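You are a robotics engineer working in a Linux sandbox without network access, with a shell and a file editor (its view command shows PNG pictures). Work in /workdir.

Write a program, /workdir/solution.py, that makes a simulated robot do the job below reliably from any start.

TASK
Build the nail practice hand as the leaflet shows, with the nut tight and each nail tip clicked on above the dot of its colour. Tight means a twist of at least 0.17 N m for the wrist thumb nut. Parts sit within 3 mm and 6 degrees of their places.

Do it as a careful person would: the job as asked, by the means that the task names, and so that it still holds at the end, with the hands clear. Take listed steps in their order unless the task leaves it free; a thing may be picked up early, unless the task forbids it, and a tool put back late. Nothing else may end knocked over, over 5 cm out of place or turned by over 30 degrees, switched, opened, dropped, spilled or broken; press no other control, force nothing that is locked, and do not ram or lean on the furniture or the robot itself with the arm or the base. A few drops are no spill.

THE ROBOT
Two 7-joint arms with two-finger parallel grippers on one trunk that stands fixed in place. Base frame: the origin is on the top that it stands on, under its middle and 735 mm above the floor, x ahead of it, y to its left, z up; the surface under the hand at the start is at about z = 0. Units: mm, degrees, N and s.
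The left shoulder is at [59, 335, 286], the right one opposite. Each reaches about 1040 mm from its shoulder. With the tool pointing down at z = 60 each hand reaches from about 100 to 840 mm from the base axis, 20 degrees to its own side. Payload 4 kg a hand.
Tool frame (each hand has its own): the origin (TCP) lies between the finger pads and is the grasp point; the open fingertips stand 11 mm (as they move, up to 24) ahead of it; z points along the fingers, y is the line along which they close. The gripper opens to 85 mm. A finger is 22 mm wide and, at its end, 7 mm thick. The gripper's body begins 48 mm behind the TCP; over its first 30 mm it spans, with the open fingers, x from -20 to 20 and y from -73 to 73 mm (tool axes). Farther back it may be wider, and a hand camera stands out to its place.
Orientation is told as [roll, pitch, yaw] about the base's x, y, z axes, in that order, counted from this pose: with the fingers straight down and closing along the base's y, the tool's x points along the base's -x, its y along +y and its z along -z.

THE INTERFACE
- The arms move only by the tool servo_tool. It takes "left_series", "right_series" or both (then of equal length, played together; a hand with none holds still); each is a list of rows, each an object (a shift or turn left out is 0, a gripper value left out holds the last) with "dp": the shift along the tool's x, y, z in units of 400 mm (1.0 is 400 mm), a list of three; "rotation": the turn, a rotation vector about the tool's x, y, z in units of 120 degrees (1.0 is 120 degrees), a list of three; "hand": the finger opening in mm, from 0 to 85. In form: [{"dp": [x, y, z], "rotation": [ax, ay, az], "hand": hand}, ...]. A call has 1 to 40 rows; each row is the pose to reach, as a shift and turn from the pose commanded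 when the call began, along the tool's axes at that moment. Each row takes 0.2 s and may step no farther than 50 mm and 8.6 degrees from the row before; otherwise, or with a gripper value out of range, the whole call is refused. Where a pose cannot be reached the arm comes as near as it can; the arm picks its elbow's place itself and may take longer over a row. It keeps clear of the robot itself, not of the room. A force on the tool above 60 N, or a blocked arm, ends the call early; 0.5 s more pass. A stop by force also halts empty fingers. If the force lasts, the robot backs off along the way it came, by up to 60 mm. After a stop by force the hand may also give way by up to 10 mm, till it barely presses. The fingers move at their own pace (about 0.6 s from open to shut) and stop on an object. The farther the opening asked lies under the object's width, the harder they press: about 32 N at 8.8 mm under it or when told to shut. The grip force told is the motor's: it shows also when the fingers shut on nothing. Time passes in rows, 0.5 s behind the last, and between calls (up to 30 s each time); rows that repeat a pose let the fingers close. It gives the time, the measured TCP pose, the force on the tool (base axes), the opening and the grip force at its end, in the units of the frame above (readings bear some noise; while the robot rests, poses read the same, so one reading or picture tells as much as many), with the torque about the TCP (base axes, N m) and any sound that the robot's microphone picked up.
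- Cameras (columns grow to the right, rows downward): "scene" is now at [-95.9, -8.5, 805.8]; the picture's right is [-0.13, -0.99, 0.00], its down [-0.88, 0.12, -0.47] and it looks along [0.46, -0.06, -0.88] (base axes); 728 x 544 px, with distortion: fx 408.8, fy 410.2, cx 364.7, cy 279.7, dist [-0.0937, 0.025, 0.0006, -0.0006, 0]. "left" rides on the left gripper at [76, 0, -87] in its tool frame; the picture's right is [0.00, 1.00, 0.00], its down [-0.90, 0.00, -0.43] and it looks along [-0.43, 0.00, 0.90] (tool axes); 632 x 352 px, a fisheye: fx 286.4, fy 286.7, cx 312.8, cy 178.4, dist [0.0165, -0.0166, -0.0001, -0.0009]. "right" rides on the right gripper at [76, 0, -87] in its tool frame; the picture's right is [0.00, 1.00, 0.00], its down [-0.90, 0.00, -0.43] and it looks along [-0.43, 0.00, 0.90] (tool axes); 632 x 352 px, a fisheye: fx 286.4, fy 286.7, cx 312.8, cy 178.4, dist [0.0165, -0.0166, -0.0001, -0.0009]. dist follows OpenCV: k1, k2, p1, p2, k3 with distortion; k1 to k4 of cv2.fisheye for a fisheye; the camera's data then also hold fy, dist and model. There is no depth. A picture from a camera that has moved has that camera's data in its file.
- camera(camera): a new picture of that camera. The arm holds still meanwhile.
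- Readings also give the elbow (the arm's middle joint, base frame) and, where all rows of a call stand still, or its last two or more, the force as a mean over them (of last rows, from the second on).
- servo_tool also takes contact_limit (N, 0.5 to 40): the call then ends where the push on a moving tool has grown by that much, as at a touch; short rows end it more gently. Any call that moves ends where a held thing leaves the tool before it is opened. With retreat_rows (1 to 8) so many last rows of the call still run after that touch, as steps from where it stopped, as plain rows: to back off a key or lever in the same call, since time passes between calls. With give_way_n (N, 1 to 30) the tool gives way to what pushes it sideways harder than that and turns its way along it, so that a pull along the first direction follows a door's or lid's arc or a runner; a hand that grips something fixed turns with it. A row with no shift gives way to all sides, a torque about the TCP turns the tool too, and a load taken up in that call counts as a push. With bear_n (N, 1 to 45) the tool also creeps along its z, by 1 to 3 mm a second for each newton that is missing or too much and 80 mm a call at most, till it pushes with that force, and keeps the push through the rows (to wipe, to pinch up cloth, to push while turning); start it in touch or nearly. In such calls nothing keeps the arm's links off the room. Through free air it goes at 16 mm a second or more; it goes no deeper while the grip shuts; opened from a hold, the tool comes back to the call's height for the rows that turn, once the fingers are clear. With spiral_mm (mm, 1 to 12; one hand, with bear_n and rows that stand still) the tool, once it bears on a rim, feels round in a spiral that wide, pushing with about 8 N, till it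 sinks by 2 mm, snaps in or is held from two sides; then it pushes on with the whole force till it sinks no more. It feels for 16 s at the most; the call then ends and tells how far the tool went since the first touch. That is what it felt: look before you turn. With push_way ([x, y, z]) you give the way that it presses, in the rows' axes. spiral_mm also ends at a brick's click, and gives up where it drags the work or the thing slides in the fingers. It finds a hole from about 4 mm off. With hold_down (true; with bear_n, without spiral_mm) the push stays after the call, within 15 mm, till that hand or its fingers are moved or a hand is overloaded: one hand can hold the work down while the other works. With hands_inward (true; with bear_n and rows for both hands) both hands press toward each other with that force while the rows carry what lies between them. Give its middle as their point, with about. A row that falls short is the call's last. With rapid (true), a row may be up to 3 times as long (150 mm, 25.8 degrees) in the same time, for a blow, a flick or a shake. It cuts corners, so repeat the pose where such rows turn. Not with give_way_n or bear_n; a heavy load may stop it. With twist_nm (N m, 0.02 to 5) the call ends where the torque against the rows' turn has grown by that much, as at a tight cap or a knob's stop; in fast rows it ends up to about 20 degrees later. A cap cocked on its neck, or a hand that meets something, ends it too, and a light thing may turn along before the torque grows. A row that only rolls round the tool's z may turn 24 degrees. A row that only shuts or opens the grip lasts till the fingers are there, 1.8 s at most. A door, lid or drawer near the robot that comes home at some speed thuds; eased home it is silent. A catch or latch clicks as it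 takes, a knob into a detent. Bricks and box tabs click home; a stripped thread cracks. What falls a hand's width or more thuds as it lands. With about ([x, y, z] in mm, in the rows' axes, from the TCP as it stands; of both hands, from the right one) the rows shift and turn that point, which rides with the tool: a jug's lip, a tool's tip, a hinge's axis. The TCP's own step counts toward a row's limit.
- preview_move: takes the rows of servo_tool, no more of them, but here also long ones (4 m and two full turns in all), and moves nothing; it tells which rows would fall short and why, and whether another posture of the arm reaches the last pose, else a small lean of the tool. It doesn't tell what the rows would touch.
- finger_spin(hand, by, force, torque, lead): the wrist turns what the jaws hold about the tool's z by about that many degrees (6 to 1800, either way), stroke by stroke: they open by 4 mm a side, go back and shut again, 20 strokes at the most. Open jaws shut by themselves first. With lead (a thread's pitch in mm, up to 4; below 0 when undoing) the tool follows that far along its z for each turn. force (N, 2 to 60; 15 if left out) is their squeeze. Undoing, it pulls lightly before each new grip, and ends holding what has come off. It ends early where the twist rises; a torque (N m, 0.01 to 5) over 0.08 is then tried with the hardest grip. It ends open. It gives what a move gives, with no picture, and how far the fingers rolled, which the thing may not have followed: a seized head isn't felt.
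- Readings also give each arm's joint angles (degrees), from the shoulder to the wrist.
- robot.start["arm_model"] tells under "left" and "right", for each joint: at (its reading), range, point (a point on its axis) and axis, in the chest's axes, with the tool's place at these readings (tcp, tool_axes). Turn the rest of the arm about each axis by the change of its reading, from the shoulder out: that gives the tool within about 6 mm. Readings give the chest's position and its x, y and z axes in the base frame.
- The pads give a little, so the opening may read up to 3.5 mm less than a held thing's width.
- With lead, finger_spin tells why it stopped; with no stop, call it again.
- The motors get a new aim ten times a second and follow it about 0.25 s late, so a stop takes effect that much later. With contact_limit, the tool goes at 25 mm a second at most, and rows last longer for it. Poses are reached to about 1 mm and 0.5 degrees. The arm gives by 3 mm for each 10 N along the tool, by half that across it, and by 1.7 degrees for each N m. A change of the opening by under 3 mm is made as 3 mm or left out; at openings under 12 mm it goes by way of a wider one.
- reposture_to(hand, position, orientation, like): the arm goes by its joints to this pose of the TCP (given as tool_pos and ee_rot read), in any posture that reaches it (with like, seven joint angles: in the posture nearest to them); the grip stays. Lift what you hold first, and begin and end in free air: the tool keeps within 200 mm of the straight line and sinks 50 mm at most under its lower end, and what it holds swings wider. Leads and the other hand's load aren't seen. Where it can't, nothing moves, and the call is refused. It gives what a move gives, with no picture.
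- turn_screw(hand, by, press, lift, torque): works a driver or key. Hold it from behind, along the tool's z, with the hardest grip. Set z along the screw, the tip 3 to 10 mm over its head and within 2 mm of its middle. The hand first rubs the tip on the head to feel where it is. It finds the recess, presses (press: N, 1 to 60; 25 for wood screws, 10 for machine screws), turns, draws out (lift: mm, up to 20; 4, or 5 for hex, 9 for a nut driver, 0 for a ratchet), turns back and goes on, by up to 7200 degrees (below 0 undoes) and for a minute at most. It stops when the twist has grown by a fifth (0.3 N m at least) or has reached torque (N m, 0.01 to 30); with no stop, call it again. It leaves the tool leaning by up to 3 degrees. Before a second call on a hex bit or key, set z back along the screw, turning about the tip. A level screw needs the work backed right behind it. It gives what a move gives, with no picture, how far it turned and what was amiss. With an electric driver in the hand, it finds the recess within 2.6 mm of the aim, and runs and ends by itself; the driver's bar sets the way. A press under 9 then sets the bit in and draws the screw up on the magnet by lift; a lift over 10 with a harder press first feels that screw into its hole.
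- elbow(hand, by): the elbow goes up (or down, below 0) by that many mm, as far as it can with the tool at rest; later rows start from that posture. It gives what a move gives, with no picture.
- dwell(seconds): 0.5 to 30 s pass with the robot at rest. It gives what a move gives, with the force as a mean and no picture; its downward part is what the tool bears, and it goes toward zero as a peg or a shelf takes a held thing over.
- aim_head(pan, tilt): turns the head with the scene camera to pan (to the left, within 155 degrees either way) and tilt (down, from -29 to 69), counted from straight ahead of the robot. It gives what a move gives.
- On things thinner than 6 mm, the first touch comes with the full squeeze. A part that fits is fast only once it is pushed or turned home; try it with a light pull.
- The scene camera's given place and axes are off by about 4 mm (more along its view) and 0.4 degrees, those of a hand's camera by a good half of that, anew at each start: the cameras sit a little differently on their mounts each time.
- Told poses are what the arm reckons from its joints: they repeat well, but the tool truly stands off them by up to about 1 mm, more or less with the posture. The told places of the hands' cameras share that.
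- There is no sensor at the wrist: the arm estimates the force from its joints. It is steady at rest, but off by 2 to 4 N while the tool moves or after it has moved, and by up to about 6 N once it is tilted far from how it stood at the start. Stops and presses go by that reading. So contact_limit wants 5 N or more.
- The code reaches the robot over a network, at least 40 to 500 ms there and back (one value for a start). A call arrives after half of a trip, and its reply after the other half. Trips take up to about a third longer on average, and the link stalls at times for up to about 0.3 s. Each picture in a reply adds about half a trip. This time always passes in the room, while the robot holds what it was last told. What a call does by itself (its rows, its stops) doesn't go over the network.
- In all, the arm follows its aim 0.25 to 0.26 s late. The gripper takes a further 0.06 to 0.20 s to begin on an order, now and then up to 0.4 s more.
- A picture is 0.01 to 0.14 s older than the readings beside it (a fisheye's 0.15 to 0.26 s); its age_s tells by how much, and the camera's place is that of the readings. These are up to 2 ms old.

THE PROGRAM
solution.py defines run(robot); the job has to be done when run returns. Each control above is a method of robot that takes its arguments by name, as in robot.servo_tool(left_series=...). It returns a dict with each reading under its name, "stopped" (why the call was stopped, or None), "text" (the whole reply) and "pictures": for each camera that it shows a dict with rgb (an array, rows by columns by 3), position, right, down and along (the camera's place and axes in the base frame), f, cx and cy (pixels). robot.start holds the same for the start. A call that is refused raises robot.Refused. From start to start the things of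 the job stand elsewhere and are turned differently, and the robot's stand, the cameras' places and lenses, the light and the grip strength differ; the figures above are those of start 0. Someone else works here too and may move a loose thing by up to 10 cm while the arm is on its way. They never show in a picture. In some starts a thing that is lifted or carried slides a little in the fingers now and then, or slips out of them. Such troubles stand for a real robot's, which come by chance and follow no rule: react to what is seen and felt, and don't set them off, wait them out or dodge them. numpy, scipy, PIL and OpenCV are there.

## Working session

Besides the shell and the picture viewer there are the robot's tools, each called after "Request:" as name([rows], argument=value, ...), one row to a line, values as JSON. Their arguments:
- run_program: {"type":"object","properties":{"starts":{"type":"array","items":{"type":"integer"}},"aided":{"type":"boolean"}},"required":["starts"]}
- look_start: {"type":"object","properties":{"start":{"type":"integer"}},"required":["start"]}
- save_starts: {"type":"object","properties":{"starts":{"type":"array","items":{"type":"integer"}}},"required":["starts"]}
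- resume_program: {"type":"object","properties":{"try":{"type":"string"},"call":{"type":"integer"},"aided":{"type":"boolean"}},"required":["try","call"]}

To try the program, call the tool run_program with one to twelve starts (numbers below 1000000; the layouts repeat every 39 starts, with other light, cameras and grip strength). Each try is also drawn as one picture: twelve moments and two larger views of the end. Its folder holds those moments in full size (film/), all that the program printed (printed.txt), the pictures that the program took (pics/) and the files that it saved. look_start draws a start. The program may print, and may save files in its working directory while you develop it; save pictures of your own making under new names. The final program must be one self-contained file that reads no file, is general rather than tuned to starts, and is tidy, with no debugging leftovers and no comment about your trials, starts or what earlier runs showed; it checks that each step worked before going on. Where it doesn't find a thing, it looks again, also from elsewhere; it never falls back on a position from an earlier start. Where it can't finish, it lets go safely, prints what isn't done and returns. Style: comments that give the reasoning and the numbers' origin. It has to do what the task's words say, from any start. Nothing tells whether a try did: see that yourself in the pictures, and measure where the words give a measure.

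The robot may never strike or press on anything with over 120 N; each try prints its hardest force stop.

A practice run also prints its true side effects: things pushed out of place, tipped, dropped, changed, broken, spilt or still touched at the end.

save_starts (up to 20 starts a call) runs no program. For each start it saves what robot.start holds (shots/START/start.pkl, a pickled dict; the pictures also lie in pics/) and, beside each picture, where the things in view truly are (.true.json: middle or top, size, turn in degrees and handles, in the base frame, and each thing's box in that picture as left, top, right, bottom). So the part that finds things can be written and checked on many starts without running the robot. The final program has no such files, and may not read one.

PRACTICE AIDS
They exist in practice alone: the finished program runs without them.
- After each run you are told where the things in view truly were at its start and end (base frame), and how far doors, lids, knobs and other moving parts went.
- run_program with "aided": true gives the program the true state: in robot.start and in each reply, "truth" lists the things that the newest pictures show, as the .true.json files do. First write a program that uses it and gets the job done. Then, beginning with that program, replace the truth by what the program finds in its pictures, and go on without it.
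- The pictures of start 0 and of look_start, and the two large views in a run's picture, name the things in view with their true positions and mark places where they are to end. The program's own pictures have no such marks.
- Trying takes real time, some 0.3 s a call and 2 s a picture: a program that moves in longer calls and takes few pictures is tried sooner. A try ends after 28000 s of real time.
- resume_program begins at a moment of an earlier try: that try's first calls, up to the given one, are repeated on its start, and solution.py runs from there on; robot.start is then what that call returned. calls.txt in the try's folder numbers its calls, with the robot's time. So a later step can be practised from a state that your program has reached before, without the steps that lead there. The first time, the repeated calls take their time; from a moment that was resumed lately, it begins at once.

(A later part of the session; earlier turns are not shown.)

```bash
cd /workdir && cat src/30_find.py src/50_cell.py
```

```text
# --------------------------------------------------------------------------
# Finding things in a picture without knowing where they are
# --------------------------------------------------------------------------
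WORK_AREA = np.array([450.0, 100.0, 0.0]), 1400.0  # middle and side of a square that holds all the arms reach
VIEW_RANGE = 400.0  # from here a hand camera shows a nail tip 10 pixels wide


def balanced(view):
    """The view's colours with the light's cast taken out: the table top is grey."""
    rgb = view.rgb[view.shown]
    level = rgb.mean(1, keepdims=True)
    grey = (np.ptp(rgb, axis=1) < 0.16 * level[:, 0]) & (level[:, 0] > 90) & (level[:, 0] < 248)
    return view.rgb / (np.median(rgb[grey] / level[grey], 0) if grey.sum() > 200 else 1.0)


def hue_and_chroma(rgb):
    red, green, blue = np.moveaxis(np.asarray(rgb, float), -1, 0)
    a, b = red - (green + blue) / 2, 0.866 * (green - blue)
    return np.degrees(np.arctan2(b, a)) % 360, np.hypot(a, b)


def find_slabs(view, size, inside):
    """Poses of rectangles that have an edge along their sides and `inside` true within; likeliest first."""
    shade = view.blurred(np.log(view.rgb + 20), 1.5)
    middle, scores = (np.array(view.shown.shape) - 1) / 2, []
    width, length = np.round(np.array(size) / view.step).astype(int)
    for yaw in range(0, 180, 4):
        spin = cv2.getRotationMatrix2D(tuple(middle), yaw, 1.0)
        turned, filled, shown = (cv2.warpAffine(np.float32(image), spin, view.shown.shape, borderMode=border)
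                                 for image, border in ((shade, cv2.BORDER_REPLICATE), (inside, 0), (view.shown, 0)))
        sides = []
        for axis, span, window in ((1, width, (3, int(0.85 * length))), (0, length, (int(0.85 * width), 3))):
            # A tenth in brightness from cell to cell is a full edge; what is hidden counts as a third of one.
            edge = np.minimum(np.abs(np.gradient(turned, axis=axis)).max(2) / 0.1, 1)
            edge = cv2.blur(ndimage.maximum_filter1d(edge, 3, axis) * shown + 0.3 * (1 - shown), window)
            sides += [np.roll(edge, span // 2, axis), np.roll(edge, -(span // 2), axis)]
        box = int(0.9 * width), int(0.9 * length)
        score = np.prod(sides, 0) ** 0.25 * cv2.blur(filled * shown, box) / np.maximum(cv2.blur(shown, box), 0.6)
        scores.append(cv2.warpAffine(score, spin, view.shown.shape, flags=cv2.WARP_INVERSE_MAP + cv2.INTER_LINEAR))
    scores = np.nan_to_num(scores)
    peaks = np.argwhere((scores == ndimage.maximum_filter(scores, (9, 11, 11), mode="wrap")) & (scores > 0.2))
    return [flat(*view.place((column, row))[:2], 0, 4.0 * turn)
            for turn, row, column in peaks[np.argsort(-scores[tuple(peaks.T)])[:8]]]


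def level_spread(shift, height=0.5, turn=5.0):
    """For `fit`: a thing that lies level."""
    return [shift, shift, height, 0.05, 0.05, turn]


def best_of(fits):
    return max(fits, key=lambda found: found.match * found.seen ** 0.3, default=Fit(flat(0, 0, 0)))


def fit_near(pictures, solids, guess):
    """Fit a slab whose place is known to 20 mm only, as from the scene camera."""
    rough = best_of(fit(pictures, solids, guess.shifted((x, y, 0)), level_spread(8, turn=2), reach=8)
                    for x in (0, -12, 12) for y in (0, -12, 12))
    return fit(pictures, solids, levelled(rough.pose, 0), level_spread(4, 1.0, 2), reach=4)


def find_rest(picture, solids):
    """The rest is the dark slab; its dots, and what is built on it, tell which way round it lies."""
    view = TopView(picture, WORK_AREA[0] + 10 * UP, WORK_AREA[1], 3.0)
    level, rgb = view.rgb.mean(2), balanced(view)
    dark = (level < 0.8 * np.percentile(level[view.shown], 75)) & (hue_and_chroma(rgb)[1] < 30)
    return best_of(fit([picture], solids, slab * flat(0, 0, 0, turn), level_spread(6), reach=9)
                   for slab in find_slabs(view, REST_SIZE, dark + 0.8 * is_skin(rgb)) for turn in (0, 180))


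def find_trays(picture, rest):
    """Fits of the green and the grey tray, for their floors and rims matter to the jaws."""
    view = TopView(picture, WORK_AREA[0] + 6 * UP, WORK_AREA[1], 3.0)
    level, (hue, chroma) = view.rgb.mean(2), hue_and_chroma(balanced(view))
    free = outside(rest, REST_SIZE, view.place(np.indices(hue.shape).T)) > 0
    insides = {"green tray": (chroma > 12) & (hue > 70) & (hue < 160),
               "grey tray": (chroma < 12) & (level > 60) & (level < 200) & free}
    return {kind: best_of(fit([picture], SHAPES[kind], slab, level_spread(5), reach=8)
                          for slab in find_slabs(view, TRAY_SIZE, inside)[:3]) for kind, inside in insides.items()}


def find_leaflet(picture):
    """(likeness, pose): the print is laid over the picture for every place and turn."""
    shades = np.array([[int(digit) for digit in row] for row in LEAFLET_PRINT.split()], float)
    shades = (shades - shades.mean()) / shades.std()
    heights = 240.0 - 20.0 * np.arange(len(shades))
    views = [TopView(picture, WORK_AREA[0] + z * UP, WORK_AREA[1] + 400, 5.0) for z in heights]
    layers = [view.blurred(view.rgb.mean(2), 7.0) for view in views]
    best = (0.0, None)
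    margin, count = 56, len(layers[0])  # the print reaches 280 mm from its middle at the most
    for yaw in range(0, 360, 4):
        product = total = squares = 0.0
        for row, layer, z in zip(shades, layers, heights):
            for shade, x in zip(row, range(-200, 201, 20)):
                a, b, _ = np.round(turn_z(yaw) @ (x, LEAFLET_FOOT + LEAFLET_SLOPE * z, 0) / 5.0).astype(int) + margin
                patch = layer[b:b + count - 2 * margin:2, a:a + count - 2 * margin:2]
                product, total, squares = product + shade * patch, total + patch, squares + patch ** 2
        likeness = product / shades.size / np.sqrt(squares / shades.size - (total / shades.size) ** 2 + 50)
        row, column = np.unravel_index(likeness.argmax(), likeness.shape)
        if likeness[row, column] > best[0]:
            best = likeness[row, column], flat(*views[0].place(2 * np.array([column, row]) + margin)[:2], 0, yaw)
    return best


def is_skin(rgb):
    hue, chroma = hue_and_chroma(rgb)
    return (chroma > 20) & (hue > 8) & (hue < 66)


def colour_gaps(rgb):
    """How unlike each nail colour it is; under 1 is within what that colour can look like."""
    hue, chroma = hue_and_chroma(rgb)
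    gaps = {f"{name} tip": max(abs(wrap(hue - middle)) / spread, 20 / (chroma + 1))
            for name, (middle, spread) in HUES.items()}
    cream = np.linalg.norm(chroma * toward(hue) - 12 * toward(35))
    return {**gaps, "white tip": max(cream / 24, 170 / (max(rgb) + 1))}


def tip_colour(picture, pose):
    """The more colourful half of a tip's top, which leaves out the glints; grey ground tells the light's cast."""
    ring = circle(0, 0, 1, 1, 16)
    top = picture.colours(picture.pixels(pose.out([ring * (6 * r, 10.5 * r, 6.5) for r in (0.25, 0.5, 0.7, 0.85)])))
    ground = np.median(picture.colours(picture.pixels(pose.out([ring * (15, 20, 0)])))[0], 0) + 1
    chroma = hue_and_chroma(top)[1]
    cast = ground / ground.mean() if np.ptp(ground) < 0.17 * ground.mean() else 1.0
    return top[chroma >= np.median(chroma)].mean(0) / cast ** 0.5  # only by half, as an overexposed top has lost it


def spots_of(view, image, inner, outer, clear, yaws=(0,), among=True):
    """(cell, turn) of the best spots where the image is higher on the ring `inner` than on `outer`, all round.

    Steps beyond `clear` count little more, so a faint thing scores and a strong edge on one side doesn't.
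    """
    margin, count = 24, len(image)
    image = np.pad(image, margin, "edge")

    def shifted(ring, yaw):
        shifts = np.int32(np.round(ring @ turn_z(yaw).T / view.step)) + margin
        return [image[y:y + count, x:x + count] for x, y, _ in shifts]

    def score_at(yaw):
        steps = (a - b for a, b in zip(shifted(inner, yaw), shifted(outer, yaw)))
        return sum(step / (np.abs(step) + clear) for step in steps) / len(inner)

    scores = np.array([view.blurred(score_at(yaw), 1.2) for yaw in yaws])
    score = scores.max(0) * (view.shown & among)
    cells = np.argwhere((score > 0.38) & (score == ndimage.maximum_filter(score, int(20 / view.step))))
    return [(cell, yaws[scores[:, cell[0], cell[1]].argmax()]) for cell in cells[np.argsort(-score[tuple(cells.T)])[:16]]]


def guess_by_holes(picture, view, at_height):
    """Palm, back and fingers: their holes are dark spots on skin, and show even where parts touch."""
    smooth, ring = view.blurred(view.rgb, 1.0), circle(0, 0, 0, 1, 12)
    holes = [cell for cell, _ in spots_of(view, -smooth[..., 0], 0.8 * ring, 6.0 * ring, 30,
                                          among=is_skin(view.blurred(view.rgb, 2.5)))]
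    span = np.r_[PIN_HOLES[1] - PIN_HOLES[0], 0]
    # Counted from its ring, the first four of these lines lie within any finger, and the last two beside it.
    strips = np.array([np.linspace((x, -14, z), (x, -54, z), 16) for x, z in
                       ((-5, 2), (5, 2), (-4, 10), (4, 10), (-17, 6), (17, 6))])
    for hole in holes:
        guesses = []
        for mate, (kind, top) in itertools.product(holes, (("palm", BLOCK_TOP), ("back", BACK_TOP))):
            first, second = at_height(hole, top), at_height(mate, top)
            if abs(np.linalg.norm(second - first) - np.linalg.norm(span)) < 4:
                guesses.append((kind, flat(*first, bearing(second - first) - bearing(span)) * flat(*-PIN_HOLES[0], 0)))
        poses = [flat(*at_height(hole, RING_TOP), yaw) for yaw in range(0, 360, 3)]
        skin = picture.colours(picture.pixels(np.array([pose.out(strips.reshape(-1, 3)) for pose in poses]))) @ SKIN
        skin = np.percentile(skin.reshape(len(poses), *strips.shape[:2]), 25, axis=2)
        along = poses[np.argmax(skin[:, :4].min(1) - 0.3 * skin[:, 4:].mean(1))]
        yield guesses + [(kind, along * flat(*-ring_of(kind))) for kind in FINGER_SIZES]


def guess_by_contrast(picture, view, at_height, kinds):
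    """Nail tips are more colourful or brighter than what lies round them, and the nut is darker."""
    smooth, ring, yaws = view.blurred(view.rgb, 1.2), circle(0, 0, 0, 1, 12), range(0, 180, 20)
    inner, outer, chroma = ring * (4, 8.5, 0), ring * (10.5, 15.5, 0), np.float32(hue_and_chroma(smooth)[1])
    for image, clear in ((chroma, 20), (smooth @ np.float32((0.6, 0.4, 0)), 4)):
        for cell, yaw in spots_of(view, image, inner, outer, clear, yaws):
            pose = flat(*at_height(cell, 6.0), yaw)
            gaps = colour_gaps(tip_colour(picture, pose))
            for kind in [kind for kind in sorted(gaps, key=gaps.get) if kind in kinds and gaps[kind] < 1.15][:1]:
                yield [(kind, pose), (kind, pose * HALF_TURN)]
    for cell, _ in spots_of(view, -smooth[..., 1], 8 * ring, 19 * ring, 30, among=chroma < 40):
        yield [("nut", flat(*at_height(cell, 8.0)))]


def merit(found):
    """Which of two fits to the same patch is the better: mirror images differ only in their scatter."""
    return found.match - found.scatter


def in_good_view(picture, points, within=VIEW_RANGE):
    """For each point, whether a hand camera's picture shows it well enough to find a part there."""
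    rays = points - picture.camera.p
    distances = np.linalg.norm(rays, axis=1)
    return (picture.shows(points, margin=3) & picture.frames(picture.pixels(points), margin=6)
            & (distances < within) & (-rays[:, 2] > 0.5 * distances))


def fit_lying(pictures, kind, guess):
    """Fit a part that lies level within some 6 mm of the guess."""
    reach = 3.5 + np.ptp(points_of(kind)[:, 1]) / 25
    rough = fit(pictures, SHAPES[kind], guess, level_spread(6, turn=12), reach=reach)
    return fit(pictures, SHAPES[kind], levelled(rough.pose, guess.p[2]), level_spread(3, 1.0), reach=3)


def least_match(kind, distance):
    """True fits score higher. Shadow hides some of a tall part's outline; any pale patch is a little like the white tip."""
    if kind == "white tip":
        return 0.66 if distance < 210 else 0.76
    return 0.65 if kind in ("palm", "back", "nut") else 0.75


def find_parts(picture, ground, kinds):
    """The parts of these kinds in a hand camera's picture; `ground` gives the height of what a point lies over."""
    eye = picture.camera.p
    view = TopView(picture, (*eye[:2], 12.0), 2 * min(VIEW_RANGE, 1.8 * eye[2]), 1.25)
    view.shown &= np.linalg.norm(view.place(np.indices(view.shown.shape).T) - eye, axis=2) < min(VIEW_RANGE, 2 * eye[2])

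    def at_height(cell, height):
        """The point under a thing that shows in this cell and stands `height` over the ground."""
        place = view.place(cell[::-1])
        return eye + (place - eye) * (ground(place) + height - eye[2]) / (place[2] - eye[2]) - height * UP

    def share_in_view(kind, pose):
        return in_good_view(picture, pose.out(footprint(kind))).mean()

    parts = []
    for guesses in itertools.chain(guess_by_holes(picture, view, at_height),
                                   guess_by_contrast(picture, view, at_height, kinds)):
        fits = [(kind, fit_lying([picture], kind, guess)) for kind, guess in guesses
                if kind in kinds and share_in_view(kind, guess) > 0.5]
        for kind, best in sorted(fits, key=lambda pair: -merit(pair[1]))[:1]:
            if best.match > least_match(kind, np.linalg.norm(best.pose.p - eye)) and share_in_view(kind, best.pose) > 0.85:
                doubt = colour_gaps(tip_colour(picture, best.pose))[kind] if kind in TIPS else 0
                parts.append(Part(kind, levelled(best.pose), best.match - 0.1 * doubt))
    return apart(sorted(parts, key=lambda part: -part.score))


def covers(part, point):
    """Whether the point lies within the part's outline, seen from above."""
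    return ConvexHull(part.pose.out(footprint(part.kind))[:, :2]).equations.dot((*point[:2], 1)).max() < 2


def apart(parts):
    """Of sightings at one place, the first."""
    kept = []
    for part in parts:
        if not any(covers(other, part.pose.p) or covers(part, other.pose.p) for other in kept):
            kept.append(part)
    return kept


# --------------------------------------------------------------------------
# What is known about the table
# --------------------------------------------------------------------------
class Cell:
    def __init__(self, robot):
        self.robot, self.readings = robot, robot.start
        self.arms = [Arm(self, side) for side in SIDES]
        self.leaflet = self.rest = self.bounds = None
        self.trays, self.loose, self.stock_taken = [], [], False
        self.seats, self.built = [], []
        self.mirages = []  # sightings that a close look or the jaws have not borne out
        self.last_seen = {}  # where each kind of part went missing
        self.snaps = 0

    def call(self, name, **arguments):
        try:
            self.readings = getattr(self.robot, name)(**arguments)
        except self.robot.Refused as refusal:
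            raise Trouble(f"{name} was refused: {refusal}") from None
        self.snaps += bool(re.search("heard:.*snap", self.readings["text"]))
        return self.readings

    def forget(self, part, mirage=False):
        self.loose.remove(part)
        self.last_seen[part.kind] = part.pose.p
        self.mirages += [part] * mirage

    def wanted(self):
        """How many parts of each kind are still to go on."""
        return Counter(KIT) - Counter(seat.kind for seat in self.built)

    def other_than(self, arm):
        return self.arms[arm is self.arms[0]]

    def things(self, but=None):
        """(pose, solids) of all that lies on the table."""
        things = [(tray.pose, SHAPES["rim"]) for tray in self.trays]
        things += [(part.pose, SHAPES[part.kind]) for part in self.loose if part is not but]
        things += [(self.rest * part.pose, SHAPES[part.kind]) for part in self.built if part is not but]
        return things if but == "rest" else things + [(self.rest, SHAPES["rest"])]

    def ground(self, point):
        if outside(self.rest, REST_SIZE, point) < 0:
            return REST_TOP
        return TRAY_FLOOR if any(outside(tray.pose, TRAY_SIZE, point) < 0 for tray in self.trays) else 0.0

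    def mark_bounds(self):
        """Furniture stands round the table. The room near the kit and the shoulders is known to be free."""
        slabs = [self.rest] + [tray.pose for tray in self.trays]
        corners = [pose.out(prism(oblong(0, 0, *TRAY_SIZE)[::5], 0, 0)) for pose in slabs]
        spots = [circle(*p, 220, 8) for p in np.vstack(corners + [part.pose.p for part in self.loose])]
        spots += [circle(*shoulder_of(side), 90, 8) for side in SIDES]
        self.bounds = ConvexHull(np.vstack(spots)[:, :2]).equations

    def beyond_bounds(self, points):
        return (points[..., :2] @ self.bounds[:, :2].T + self.bounds[:, 2]).max(-1)

    def distance_to_room(self, points, side):
        """For the arm's bulk: table, walls, the head's mast, the other arm's post, leaflet and furniture."""
        distances = [points[:, 2] + 8, SIDE_LIMIT - np.abs(points[:, 1]), post_distance(points, (0, 0), 53, 62),
                     box_distance(points, (-60, -28, 60), (79, 28, 114)),
                     box_distance(points, (-150, -25, 100), (15, 25, 900)),
                     post_distance(points, shoulder_of(side)[:2] * (1, -1), 70, 400)]
        if self.leaflet is not None:
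            distances.append(SHAPES["leaflet"][0].distance(self.leaflet.into(points)))
        if self.bounds is not None:
            distances.append(np.maximum(-self.beyond_bounds(points), points[:, 2] - FURNITURE_TOP))
        return np.min(distances, 0)

    def distance_to_work(self, points):
        """From the room that the finished hand and its nut take up."""
        if self.rest is None:
            return np.full(len(points), np.inf)
        palm, stud = (self.rest * PALM_ON_REST).out([(0, 0, 0), (*PIN_HOLES[1], 0)])[:, :2]
        return np.minimum(post_distance(points, palm, 60, REST_TOP + BLOCK_TOP + BACK_TOP),
                          post_distance(points, stud, 13, STUD_TOP + 3))

    def passing_height(self, point):
        """Jaws and load travel at least so high: over the loose parts, and near the rest over its stud."""
        away = 0 if self.rest is None else outside(self.rest, REST_SIZE, point)
        return 6 + np.interp(away, [80, 160], [STUD_TOP, TRAY_FLOOR + PEG_TOP])

    def gap(self, points, but=None):
        """The least distance of the points from anything on the table, up to 10 mm."""
        least = 10.0
        for pose, solids in self.things(but):
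            local = pose.into(points)
            low, high = local.min(0) - least, local.max(0) + least
            for solid in solids:
                if solid.planes is not None and (solid.low < high).all() and (solid.high > low).all():
                    least = min(least, solid.distance(local).min())
        return least

    def photo(self, arm):
        data = self.robot.camera(camera=arm.side)["pictures"][arm.side]
        blinds = [(each.pose, jaw_solids(each.opening)) for each in self.arms]
        blinds += [(self.leaflet, SHAPES["leaflet"]), (flat(0, 0, 0), SHAPES["robot"])]
        return Picture(data, arm.mount, blinds + ([(arm.pose * arm.held.pose, SHAPES[arm.held.kind])] if arm.held else []))

    def two_views(self, arm, hover, points, opening=None):
        """Pictures from straight above the points and then from `hover`: together they also tell heights."""
        heading, middle = toward(heading_and_lean(hover)[0]), points.mean(0)
        over = middle + heading * max(((points - middle) @ heading).max() - 18, 0)  # the picture ends soon on that side
        pictures = []
        for share, lift in itertools.product((1.0, 0.5), (0, 35)):
            above = hover.shifted(share * (over - hover.out(CAMERA_ON_TOOL)) * (1, 1, 0)).raised(lift)
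            above = above.raised(max(self.passing_height(above.p) - arm.lowest(above, opening or arm.opening), 0))
            if np.isfinite(arm.discomfort(above, opening or arm.opening)) and self.reach(arm, above, opening):
                pictures.append(self.photo(arm))
                break
        self.go(arm, hover, opening)
        return pictures + [self.photo(arm)]

    def masked(self, pictures, point, but):
        """The pictures without what the things round the point hide."""
        near = [(pose, solids) for pose, solids in self.things(but) if np.linalg.norm(pose.p - point) < 260]
        return [picture.behind(near) for picture in pictures]

    def measure(self, pictures, part, guess, spread, reach, **options):
        return fit(self.masked(pictures, guess.p, part), SHAPES[part.kind], guess, spread, reach, **options)

    def reach(self, arm, tool, opening=None):
        """Travel, with the other arm out of the way. Gives whether the arm got there."""
        self.other_than(arm).park()
        return arm.travel(tool, opening)

    def go(self, arm, tool, opening=None):
        if not self.reach(arm, tool, opening):
            arm.setbacks.append(tool.R)
            raise Trouble(f"the {arm.side} arm finds no way to {tool.p.round()}")

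    def viewpoint(self, arm, point, distance, headings):
        """(cost, tool pose) that shows the point from as straight above as the arm manages."""
        best = np.inf, None
        for heading, slant, off_tool in itertools.product(headings, (0, 15, -15, 30, 45, 55), (12, 25)):
            # The line of sight slants out from the vertical, and lies `off_tool` degrees off the tool's z.
            tool = tool_pose((0, 0, 0), heading, slant + off_tool)
            sight = np.sin(np.radians(slant)) * toward(heading) - np.cos(np.radians(slant)) * UP
            tool = tool.shifted(point - distance * sight - tool.out(CAMERA_ON_TOOL))
            cost = abs(slant) / 5 + abs(wrap(heading - heading_and_lean(arm.aim)[0])) / 120
            if cost < best[0] and arm.lowest(tool, WIDE_OPEN) > self.passing_height(tool.p) + 10:
                best = min(best, (cost + arm.discomfort(tool), tool), key=lambda pair: pair[0])
        return best

    def look_at(self, point, distance):
        """A picture of the point by the arm that gets there more easily; None if neither does."""
        views = [(arm, *self.viewpoint(arm, point, distance, range(0, 360, 30))) for arm in self.arms]
        arm, _, tool = min(views, key=lambda view: view[1] + np.linalg.norm(view[0].pose.p - point) / 250)
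        return self.photo(arm) if tool and self.reach(arm, tool, WIDE_OPEN) else None

    def check_rest(self, pictures):
        """Measure the rest. A view that shows little of it only confirms its place."""
        pictures = self.masked(pictures, self.rest.p, "rest")
        found = fit(pictures, SHAPES["rest"], self.rest, level_spread(3, 1.0, 1.5), reach=5)
        if found.match < 0.75:
            found = best_of([found, fit_near(pictures, SHAPES["rest"], self.rest)])
        print("  rest", show(found.pose), f"{found.match:.2f} {found.seen:.2f}", tru("practice hand rest", self.rest.p))  # DEV
        if found.match < 0.5:
            raise Trouble("the rest is not where it was")
        if found.match > 0.75 or differ(found.pose, self.rest, 5, 2):
            self.rest = levelled(found.pose, 0)
        return found

    def confirm_rest(self, pictures):
        """The rest's pose as these pictures have it, provided that the plans made for it still hold."""
        before, found = self.rest, self.check_rest(pictures)
        if differ(self.rest, before, 12, 5):
            raise Trouble("the rest has been moved")
        return found.pose
```

```bash
cd /workdir && cat src/40_arm.py src/55_look.py
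```

```text
# --------------------------------------------------------------------------
# The arms: reach, clearance and moves
# --------------------------------------------------------------------------
SIDES = {"left": 1, "right": -1}
SHOULDER = np.array([60.0, 330.0, 285.7])  # the left one; these lengths are those of arm_model
UPPER_ARM, FOREARM, WRIST_TO_TCP = 420.8, 314.3, 309.5
JOINT_RANGE = np.array([175, 126, 175, 145, 175, 117, 175])
# Shoulder to wrist: the elbow's stops allow 243 to 735 mm; the rest is room for corrections.
NEAREST, FARTHEST = 256.0, 724.0
SWIVELS = np.arange(-45.0, 61.0, 7.5)  # of the elbow round the shoulder-wrist line, outward from on top
CAMERA_ON_TOOL = np.array([76.0, 0.0, -87.0])
JAW_WIDTH, JAW_THICK, WIDE_OPEN = 22.0, 7.0, 85.0
SIDE_LIMIT = 790.0  # no part of an arm goes farther sideways: a wall may stand at the table's end
FURNITURE_TOP = 330.0  # a counter beside the table, with what stands on it
PARK_HEIGHT = 430.0
SWEEP_STEP = np.array([36.0, 4.0, 36.0, 7.0, 7.0, 7.0])  # about one row's worth of each number of `to_sweep`


def fingertip_reach(opening):
    """How far the fingertips stand ahead of the TCP (measured by touching the table)."""
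    return np.interp(opening, [0, 15, 25, 40, 60, 74, 85], [24.0, 24.0, 23.6, 22.3, 18.5, 14.6, 10.6])


@functools.cache
def jaw_points(opening):
    """Points all over the lower parts of both jaws."""
    tip = fingertip_reach(opening)
    return np.array([(x, side * (opening / 2 + depth * (JAW_THICK + 0.15 * up + 0.8 * max(up - 39, 0))), tip - up)
                     for x in np.linspace(-JAW_WIDTH / 2, JAW_WIDTH / 2, 7) for side in (1, -1)
                     for depth in (0, 0.5, 1) for up in (0, 4, 9, 15, 22, 30, 39, 48, 57)])


def gripper_balls(opening):
    """Balls (x, y, z, radius) that cover the two jaws behind their pads, the gripper, its cameras and the wrist."""
    y = opening / 2 + 10
    return np.array([(0, y, -15, 17), (0, -y, -15, 17), (0, 50, -58, 25), (0, -50, -58, 25),
                     (0, 46, -90, 24), (0, -46, -90, 24), (0, 0, -100, 42), (-38, 0, -140, 26),
                     (82, 0, -105, 27), (65, 25, -155, 35), (65, -25, -155, 35),
                     (0, 0, -170, 50), (0, 0, -235, 50), (0, 0, -300, 52)], float)


def shoulder_of(side):
    return SHOULDER * (1, SIDES[side], 1)


def wrist_of(tool):
    return tool.p - WRIST_TO_TCP * tool.R[:, 2]


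def balls_gap(first, second):
    return (cdist(first[:, :3], second[:, :3]) - first[:, 3:] - second[:, 3]).min()


def best_posture(side, tool):
    """(discomfort, joint angles, elbow) of the easiest posture for a tool pose, or None.

    The links' small sideways offsets are left out, which is good to a degree or two.
    """
    sign, shoulder, wrist = SIDES[side], shoulder_of(side), wrist_of(tool)
    span = np.linalg.norm(wrist - shoulder)
    if not NEAREST <= span <= FARTHEST:
        return None
    axis = (wrist - shoulder) / span
    along = (UPPER_ARM ** 2 - FOREARM ** 2 + span ** 2) / (2 * span)
    # An upper arm that passes the vertical leaves the shoulder's joints half a turn round.
    outward = np.degrees(np.arccos(axis[2]) - np.arccos(along / UPPER_ARM))
    if outward < 4:
        return None
    top = UP - axis[2] * axis
    top /= np.linalg.norm(top) + 1e-9
    swivel = np.radians(SWIVELS)[:, None]
    elbows = shoulder + along * axis + np.sqrt(UPPER_ARM ** 2 - along ** 2) * (
        np.cos(swivel) * top + np.sin(swivel) * sign * np.cross(top, axis))
    # Each pair of joints points the next link; the later links are then told in that link's axes.
    links = np.stack([elbows - shoulder, wrist - elbows, np.tile(tool.R[:, 2], (len(elbows), 1)),
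                      np.tile(-tool.R[:, 0], (len(elbows), 1))])
    joints = []
    for k in range(3):
        x, y, z = links[..., 0], links[..., 1], links[..., 2]
        swing, bend = np.arctan2(y[k], x[k]), np.arctan2(np.hypot(x[k], y[k]), z[k])
        if k == 2:  # a nearly straight wrist bends the other way rather than swing half round
            other_way = (np.abs(swing) > np.pi / 2) & (bend < np.radians(45))
            swing, bend = np.where(other_way, swing - np.sign(swing) * np.pi, swing), np.where(other_way, -bend, bend)
        x, y = np.cos(swing) * x + np.sin(swing) * y, np.cos(swing) * y - np.sin(swing) * x
        links = np.stack([np.cos(bend) * x - np.sin(bend) * z, y, np.cos(bend) * z + np.sin(bend) * x], -1)
        joints += [swing * (sign if k else -sign), bend]
    joints.append(sign * np.arctan2(links[3, :, 1], links[3, :, 0]))
    joints = np.degrees(joints).T
    room = JOINT_RANGE - np.abs(joints)
    cost = (np.abs(SWIVELS - 12) / 15 + np.maximum(25 - room[:, [0, 2, 4, 6]], 0).sum(1) / 5
            + np.maximum(10 - room[:, 5], 0) / 2 + np.maximum(15 - np.abs(joints[:, 5]), 0) / 8)
    cost[room[:, [0, 1, 2, 4, 5, 6]].min(1) < 4] = np.inf
    k = np.argmin(cost)
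    if np.isinf(cost[k]):
        return None
    return cost[k] + (max(span - 690, 0) + max(290 - span, 0)) / 10 + max(14 - outward, 0) / 4, joints[k], elbows[k]


def to_sweep(side, tool, joints):
    """A pose as the wrist's radius, bearing and height round the shoulder, and the hand's roll, pitch and spin.

    Straight lines in these numbers keep the wrist within reach, and the last joint off its stops:
    it can't turn right round, so it tells which whole turn the spin is counted in.
    """
    wrist = wrist_of(tool) - shoulder_of(side)
    roll, pitch, yaw = Rotation.from_matrix(tool.R @ FINGERS_DOWN).as_euler("xyz", degrees=True)
    spin = -SIDES[side] * joints[6]
    spin += wrap(yaw + 180 - bearing(wrist) - spin)
    return np.array([np.hypot(*wrist[:2]), bearing(wrist), wrist[2], roll, pitch, spin])


def from_sweep(side, place):
    radius, direction, height, roll, pitch, spin = place
    axes = Rotation.from_euler("xyz", (roll, pitch, direction + spin - 180), degrees=True).as_matrix() @ FINGERS_DOWN
    return Pose(shoulder_of(side) + radius * toward(direction) + height * UP + WRIST_TO_TCP * axes[:, 2], axes)


def connect(first, last, is_free):
    """Places from the first to the last with free legs between them, or None.

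    Where the straight way is blocked, paths grow at random from both ends till two of them meet.
    """
    chance, paths = np.random.default_rng(0), ([[first]], [[last]])
    head, tail = [first], [last]
    for k in range(1500):
        if is_free(head[-1], tail[0]):
            places = head + tail
            for place in places[1:-1]:  # cut the corners that can be cut
                at = next(i for i, each in enumerate(places) if each is place)
                if is_free(places[at - 1], places[at + 1]):
                    del places[at]
            return places
        own, others = paths[k % 2], paths[1 - k % 2]
        path = own[chance.integers(len(own))]
        place = path[-1] + SWEEP_STEP * (chance.normal(0, (2, 2, 2, 0.3, 1.5, 4)) + (0, 0, 1, 0, 0, 0))
        if is_free(path[-1], place) if own is paths[0] else is_free(place, path[-1]):
            own.append(path + [place])
            nearest = min(others, key=lambda other: np.linalg.norm((other[-1] - place) / SWEEP_STEP))
            head, tail = (own[-1], nearest[::-1]) if own is paths[0] else (nearest, own[-1][::-1])
    return None


class Arm:
    """One arm.

    Rows count from the commanded pose, which is never told, and each move ends some 0.25 mm off it
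    at random. So `aim` keeps a reckoning of it that leans on the readings only bit by bit.
    """

    def __init__(self, cell, side):
        self.cell, self.robot, self.side = cell, cell.robot, side
        self.aim = self.pose
        self.mount = np.zeros(6)  # the hand camera's true place and turn against the told ones
        self.held, self.grip, self.taken_from = None, 0.0, None
        self.setbacks = []  # tool axes with which something has gone wrong, so that a retry prefers others
        # High and out to its own side, it is clear of the other arm and of the head's view.
        place = shoulder_of(side) + 450 * toward(30 * SIDES[side])
        self.parking = tool_pose((*place[:2], PARK_HEIGHT), -60 * SIDES[side])
        self.parked_bulk = self.bulk(self.parking, best_posture(side, self.parking)[2], WIDE_OPEN)

    def reading(self, name):
        return np.array(self.cell.readings[f"{self.side}_{name}"], float)

    @property
    def pose(self):
        turn = Rotation.from_euler("xyz", self.reading("ee_rot"), degrees=True).as_matrix()
        return Pose(self.reading("tool_pos"), turn @ FINGERS_DOWN)

    @property
    def force(self):
        return self.reading("contact_force")

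    @property
    def opening(self):
        return float(self.reading("opening"))

    def bulk(self, tool, elbow, opening):
        """Balls (x, y, z, radius) that cover the hand and then the arm's two long links."""
        hand, wrist, shoulder = gripper_balls(opening), wrist_of(tool), shoulder_of(self.side)
        links = [wrist + (elbow - wrist) * k / 4 for k in (1, 2, 3, 4)]
        links += [elbow + (shoulder - elbow) * k / 5 for k in (1, 2, 3)]
        return np.c_[np.vstack([tool.out(hand[:, :3]), links]), np.r_[hand[:, 3], [60.0] * len(links)]]

    def discomfort(self, tool, opening=WIDE_OPEN, margin=8.0, beside=None):
        """How awkward a pose is; infinite where it is out of reach, or too near a thing or the other arm.

        That arm is taken to be parked, unless `beside` gives its bulk.
        """
        posture = best_posture(self.side, tool)
        if posture is None:
            return np.inf
        balls, shoulder = self.bulk(tool, posture[2], opening), shoulder_of(self.side)
        hand, body = balls[:-7], balls[2:]
        gap = min((self.cell.distance_to_room(balls[:, :3], self.side) - balls[:, 3]).min(),
                  (self.cell.distance_to_work(body[:, :3]) - body[:, 3]).min(),
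                  (post_distance(hand[:, :3], shoulder[:2], 52.0, shoulder[2] + 50) - hand[:, 3]).min(),
                  balls_gap(balls, self.cell.other_than(self).parked_bulk if beside is None else beside))
        if gap < margin:
            return np.inf
        return posture[0] + max(30 - gap, 0) / 10 + 6 * sum(np.abs(tool.R - axes).max() < 0.1 for axes in self.setbacks)

    def rows(self, poses, opening=None):
        steps = [self.aim.inverse() * pose for pose in poses]
        return [{"dp": list(step.p / 400.0), **({} if opening is None else {"hand": float(opening)}),
                 "rotation": list(Rotation.from_matrix(step.R).as_rotvec(degrees=True) / 120.0)} for step in steps]

    def follow(self, poses, opening=None, pressing=False, **options):
        """Go through the poses, one row each. Gives the reason for a stop, or None."""
        stopped = self.cell.call("servo_tool", **{f"{self.side}_series": self.rows(poses, opening)}, **options)["stopped"]
        off = poses[-1].step_to(self.pose)
        if stopped:
            self.aim = self.pose
        elif pressing:  # the arm gives way, so the reading says nothing of the aim
            self.aim = poses[-1]
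        else:
            fell_short = np.linalg.norm(off[:3]) > 2.5 or np.linalg.norm(off[3:]) > 1.5
            self.aim = poses[-1].nudged(off if fell_short else 0.35 * off)
        if self.held and (self.opening < self.grip - 3 or "left the tool" in (stopped or "")):
            kind, self.held = self.held.kind, None
            self.cell.last_seen[kind] = self.pose.p
            raise Trouble(f"the {kind} has slipped out of the jaws")
        return stopped

    def line(self, goal, step=40.0, rest=0, **options):
        """A straight move in rows of at most `step` mm and 7 degrees, then `rest` rows of standing still."""
        return self.follow(between(self.aim, goal, step, most=40 - rest) + [goal] * rest, **options)

    def command(self, name, **arguments):
        """Any other control that moves this arm."""
        reply = self.cell.call(name, hand=self.side, **arguments)
        self.aim = self.pose
        return reply

    def set_jaws(self, opening):
        if abs(self.opening - opening) > 1.5:
            self.follow([self.aim] * 3, opening=opening, pressing=True)

    def lowest(self, tool, *openings):
        """Height of the lowest point of the jaws and of what they hold."""
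        points = [jaw_points(opening) for opening in openings]
        points += [self.held.pose.out(points_of(self.held.kind))] if self.held else []
        return tool.out(np.vstack(points))[:, 2].min()

    def route(self, goal, opening):
        """Rows that lead to the goal clear of everything; None if there are none."""
        start, posture, other = self.aim, best_posture(self.side, goal), self.cell.other_than(self)
        if posture is None:
            return None
        beside = None if other.is_parked else other.bulk(other.pose, other.reading("elbow"), other.opening)

        def leg(first, last):
            poses = []
            for place in np.linspace(first, last, int(np.linalg.norm((last - first) / SWEEP_STEP)) + 2):
                pose = from_sweep(self.side, place)
                pose = pose.raised(max(self.cell.passing_height(pose.p) - self.lowest(pose, opening, self.opening), 0))
                # The ends may be tight, but in between there is room for the arm's cutting of corners.
                margin = min(3 + 0.15 * min(np.linalg.norm(pose.p - end.p) for end in (start, goal)), 20)
                if poses and np.isinf(self.discomfort(pose, opening, margin, beside)):
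                    return None
                poses.append(pose)
            return poses

        places = connect(to_sweep(self.side, start, self.reading("joint angles")), to_sweep(self.side, goal, posture[1]), leg)
        if places is None:
            return None
        corners = [start, *itertools.chain(*(leg(a, b) for a, b in zip(places, places[1:]))), goal]
        return [row for a, b in zip(corners, corners[1:]) for row in between(a, b, 42.0, 8.0)]

    def travel(self, goal, opening=None):
        """Go anywhere. Gives whether the arm got there."""
        rows = self.route(goal, self.opening if opening is None else opening)
        if rows is None: print("NO ROUTE", self.side, self.pose.p, heading_and_lean(self.pose), goal.p, heading_and_lean(goal))  # DEV
        if rows is None:
            return False
        for k in range(0, len(rows), 16):  # in pieces, so that an arm which strays from the route goes no farther
            stopped = self.follow(rows[k:k + 16], opening=opening)
            if stopped:
                raise Trouble(f"the {self.side} arm was stopped on its way: {stopped}")
            if np.linalg.norm(self.pose.p - rows[k:k + 16][-1].p) > 15:
                print("STRAYED", self.side, self.pose.p, rows[k:k + 16][-1].p, self.reading("joint angles"))  # DEV
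                return False
            self.raise_elbow()
        self.line(goal, rest=1)
        off = self.pose.step_to(goal)
        return np.linalg.norm(off[:3]) < 5 and np.linalg.norm(off[3:]) < 3

    def raise_elbow(self):
        """The elbow drifts round the shoulder-wrist line as the hand turns; bring it back on top."""
        shoulder = shoulder_of(self.side)
        axis = wrist_of(self.pose) - shoulder
        axis /= np.linalg.norm(axis)
        out = self.reading("elbow") - shoulder
        out -= (out @ axis) * axis
        highest = np.linalg.norm(out) * np.hypot(axis[0], axis[1])
        if out[2] < np.cos(np.radians(50)) * highest and highest - out[2] > 40:
            print("elbow", self.side, self.reading("joint angles"))  # DEV
            self.command("elbow", by=0.95 * highest - out[2])
            print("  ->", self.reading("joint angles"))  # DEV

    @property
    def is_parked(self):
        return np.linalg.norm(self.pose.p - self.parking.p) < 20

    def park(self):
        if self.is_parked:
            return
        if not self.travel(self.parking):
            self.line(self.pose.raised(max(PARK_HEIGHT - self.pose.p[2], 0)))
        joints = best_posture(self.side, self.parking)[1]
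        if not self.is_parked or np.abs(self.reading("joint angles") - joints).max() > 80:
            # A move by the joints isn't checked against the room and may dip by 50 mm, so only up high.
            if self.pose.p[2] < FURNITURE_TOP + 50:
                raise Trouble(f"the {self.side} arm finds no way out")
            print("REPOSTURE", self.side, self.pose.p, self.reading("joint angles"))  # DEV
            angles = Rotation.from_matrix(self.parking.R @ FINGERS_DOWN).as_euler("xyz", degrees=True)
            self.command("reposture_to", position=list(self.parking.p), orientation=list(angles), like=list(joints))


# --------------------------------------------------------------------------
# Looking round: the head's camera finds the large things, the hands' cameras the parts
# --------------------------------------------------------------------------
HEAD_AIMS = [(25, 58), (-25, 58), (0, 45), (0, 66)]  # pan and tilt, where the first picture doesn't do


def scene_pictures(cell):
    yield Picture(cell.robot.camera(camera="scene")["pictures"]["scene"])
    if cell.rest is None:  # the arms hid other things when they stood at their start
        yield Picture(cell.robot.start["pictures"]["scene"])
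    for pan, tilt in HEAD_AIMS:
        cell.call("aim_head", pan=pan, tilt=tilt)
        yield Picture(cell.robot.camera(camera="scene")["pictures"]["scene"])


def survey(cell):
    """Find leaflet, rest and trays, with the arms standing aside."""
    for arm in cell.arms:
        arm.park()
    built = [Solid(seat.pose.out(solid.points), solid.tint, solid.weight)
             for seat in cell.built if seat.kind not in TIPS for solid in SHAPES[seat.kind]]
    leaflet, best = (0.0, None), {}
    for picture in scene_pictures(cell):
        leaflet = max(leaflet, find_leaflet(picture), key=lambda found: found[0])
        picture = picture.behind([(leaflet[1], SHAPES["leaflet"])] if leaflet[0] > 0.8 else [])
        rest = best_of([find_rest(picture, SHAPES["rest"] + built), *best.get("rest", [])])
        best = {kind: [best_of([found, *best.get(kind, [])])]
                for kind, found in {"rest": rest, **find_trays(picture, rest.pose)}.items()}
        print("survey", round(leaflet[0], 2), {k: (show(v[0].pose), round(v[0].match, 2)) for k, v in best.items()})  # DEV
        # Wrong finds score under 0.7 for the leaflet and about 0.5 for the others.
        if leaflet[0] > 0.8 and rest.match > 0.7 and all(found.match > 0.58 for found, in best.values()):
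            break
    if leaflet[0] < 0.6 or min(found.match for found, in best.values()) < 0.45:
        raise Trouble("the leaflet, the rest or a tray is not to be seen")
    cell.leaflet, rough = leaflet[1], {kind: levelled(found.pose, 0) for kind, (found,) in best.items()}
    rest = rough.pop("rest")
    # This camera is good to 20 mm only, so what the hands' cameras have measured stands unless it has moved.
    if cell.rest is None or differ(cell.rest, rest, 22, 5):
        cell.rest = rest
    known = {tray.kind: tray for tray in cell.trays if not differ(tray.pose, rough[tray.kind], 30, 180)}
    cell.trays = [known.get(kind, Part(kind, pose, score=0.0)) for kind, pose in rough.items()]
    cell.mark_bounds()


def calibrate(cell, arm):
    """Find how a hand camera sits: the rest has to come out at one place from all round. Gives the pictures."""
    outward, views = bearing(cell.rest.p - shoulder_of(arm.side)), []
    for turn in (-110, -40, 40, 110):
        headings = outward + turn + np.array([0, -15, 15])
        tool = cell.viewpoint(arm, cell.rest.out((0, -25, REST_TOP)), 215, headings)[1]
        if tool and cell.reach(arm, tool, WIDE_OPEN):
            views.append(cell.check_rest([cell.photo(arm)]))
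    sets = [found.edges[0] for found in views if not differ(found.pose, cell.rest, 12, 2)]
    if len(views) < 2:  # out of this arm's reach, which then has little use for its camera
        return []
    if len(sets) < 2:
        raise Trouble("the rest has been moved")
    # The plate's edge is blurred by its shadow, so the dots count more.
    weights = np.concatenate([edges.weights * np.where(edges.pieces == 0, 0.3, 1) for edges in sets])

    def rest_at(x):
        return cell.rest.nudged(np.r_[x[6:8], 0, 0, 0, x[8]])

    def misses(x):  # the mounts are off by about 2 mm and 0.2 degrees, and each posture by 0.4 mm
        found = []
        for edges, shift in zip(sets, x[9:].reshape(-1, 3)):
            edges.picture.remount(x[:6])
            found.append(edges.misses(rest_at(x).shifted(shift)))
        return np.r_[np.concatenate(found) * np.sqrt(weights) / 0.5, x[:3] / 2, x[3:6] / 0.2, x[9:] / 0.4]

    x = least_squares(misses, np.zeros(9 + 3 * len(sets)), loss="soft_l1", x_scale=0.1).x
    arm.mount, cell.rest = x[:6], rest_at(x)
    print("mount", arm.side, len(sets), x[:9].round(2))  # DEV
    return [edges.picture for edges in sets]


def read_dots(cell, pictures):
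    """The kind of tip for each digit. Each colour is there once, which settles red against pink."""
    gaps = []
    for *_, dot in DIGITS:
        points = cell.rest.out(circle(*dot, REST_TOP, 1.8, 8))
        colours = [picture.colours(picture.pixels(points)[None])[0] for picture in pictures
                   if picture.behind([(cell.rest, SHAPES["rest"])]).shows(points, margin=0.5).all()]
        if not colours:
            raise Trouble("a dot on the rest is not to be seen")
        gaps.append(colour_gaps(np.median(np.vstack(colours), 0)))
    print("dots", [{k: round(float(v), 1) for k, v in g.items() if v < 2} for g in gaps])  # DEV
    return min(itertools.permutations(TIPS), key=lambda kinds: sum(gap[kind] ** 2 for gap, kind in zip(gaps, kinds)))


def take_stock(cell, picture, but=None):
    """Bring the trays and the list of loose parts up to date with a hand camera's picture."""
    for tray in cell.trays:  # its score is how much of its outline the best view so far has matched
        if in_good_view(picture, tray.pose.out(footprint(tray.kind))).mean() > max(tray.score, 0.3):
            found = fit_near([picture], SHAPES[tray.kind], tray.pose)
            print("  tray", tray.kind, show(found.pose), f"{found.match:.2f} {found.seen:.2f}", tru("palm parts tray" if tray.kind[:4] == "gree" else "finger parts tray", tray.pose.p))  # DEV
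            if found.match > 0.55 and found.match * found.seen > tray.score:
                tray.pose, tray.score = levelled(found.pose, 0), found.match * found.seen
    picture = picture.behind([(cell.rest, SHAPES["rest"][1:])]
                             + [(cell.rest * seat.pose, SHAPES[seat.kind]) for seat in cell.built])
    seen = [part for part in find_parts(picture, cell.ground, cell.wanted()) if cell.beyond_bounds(part.pose.p) < 0
            and sum(mirage.kind == part.kind and not differ(mirage.pose, part.pose, 5, 180) for mirage in cell.mirages) < 2]
    others = [part for part in cell.loose if part is not but]
    # A part is gone where the picture would surely show it; where it is seen anew, the new sighting counts.
    unseen = [part for part in others if not in_good_view(picture, part.pose.out(footprint(part.kind)), 300).all()
              or fit([picture], SHAPES[part.kind], part.pose, level_spread(2, 1, 3)).match > least_match(part.kind, 0) - 0.1]
    cell.last_seen.update({part.kind: part.pose.p for part in others})
    cell.loose = apart([but] * (but is not None) + sorted(seen + unseen, key=lambda part: -part.score - 0.1 * (part in seen)))
    cell.mark_bounds()
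    print("  stock", [(part.kind, part.pose.p[:2].round().tolist(), round(float(part.score), 2)) for part in seen], "dropped", [part.kind for part in others if not any(q.kind == part.kind for q in cell.loose)])  # DEV


def glance(cell, point, distance):
    """Take stock round a point. Gives the picture, or None if no arm gets a view."""
    picture = cell.look_at(point, distance)
    if picture:
        take_stock(cell, picture)
    return picture


def search(cell, kinds, distances):
    """Look over the table until parts of all these kinds are known, from each distance in turn.

    It begins where a part was seen last, or else at the tray that it belongs in.
    """
    grid = np.array([(x, y, 0.0) for x in range(0, 1100, 30) for y in range(-600, 800, 30)])
    grid = grid[(cell.beyond_bounds(grid) < -40) & (SHAPES["leaflet"][0].distance(cell.leaflet.into(grid + UP)) > 10)
                & np.all([solid.distance(grid + UP) > 10 for solid in SHAPES["robot"]], 0)]
    for distance in distances:
        unseen = grid
        while len(unseen):
            missing = list(Counter(kinds) - Counter(part.kind for part in cell.loose))
            if not missing:
                return
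            centre = cell.last_seen.get(missing[0], cell.trays[missing[0] not in (*LARGE, "nut")].pose.p)
            odds, spans = 1 / (1 + (np.linalg.norm(unseen - centre, axis=1) / 120) ** 4), cdist(unseen, unseen)
            best = np.argmax(np.maximum(1 - spans / (0.5 * distance), 0) @ odds)
            print("search", missing, distance, unseen[best], len(unseen))  # DEV
            picture = glance(cell, unseen[best], distance)
            done = spans[best] < 0.2 * distance  # this much has had the best view that there is
            if picture:  # farther out a point counts as seen with room for a part round it
                room = circle(0, 0, 0, 15 + np.ptp(points_of(missing[0])[:, 1]) / 4, 4)
                done |= np.all([in_good_view(picture, unseen + shift, 1.35 * distance) for shift in room], 0)
            unseen = unseen[~done]
```

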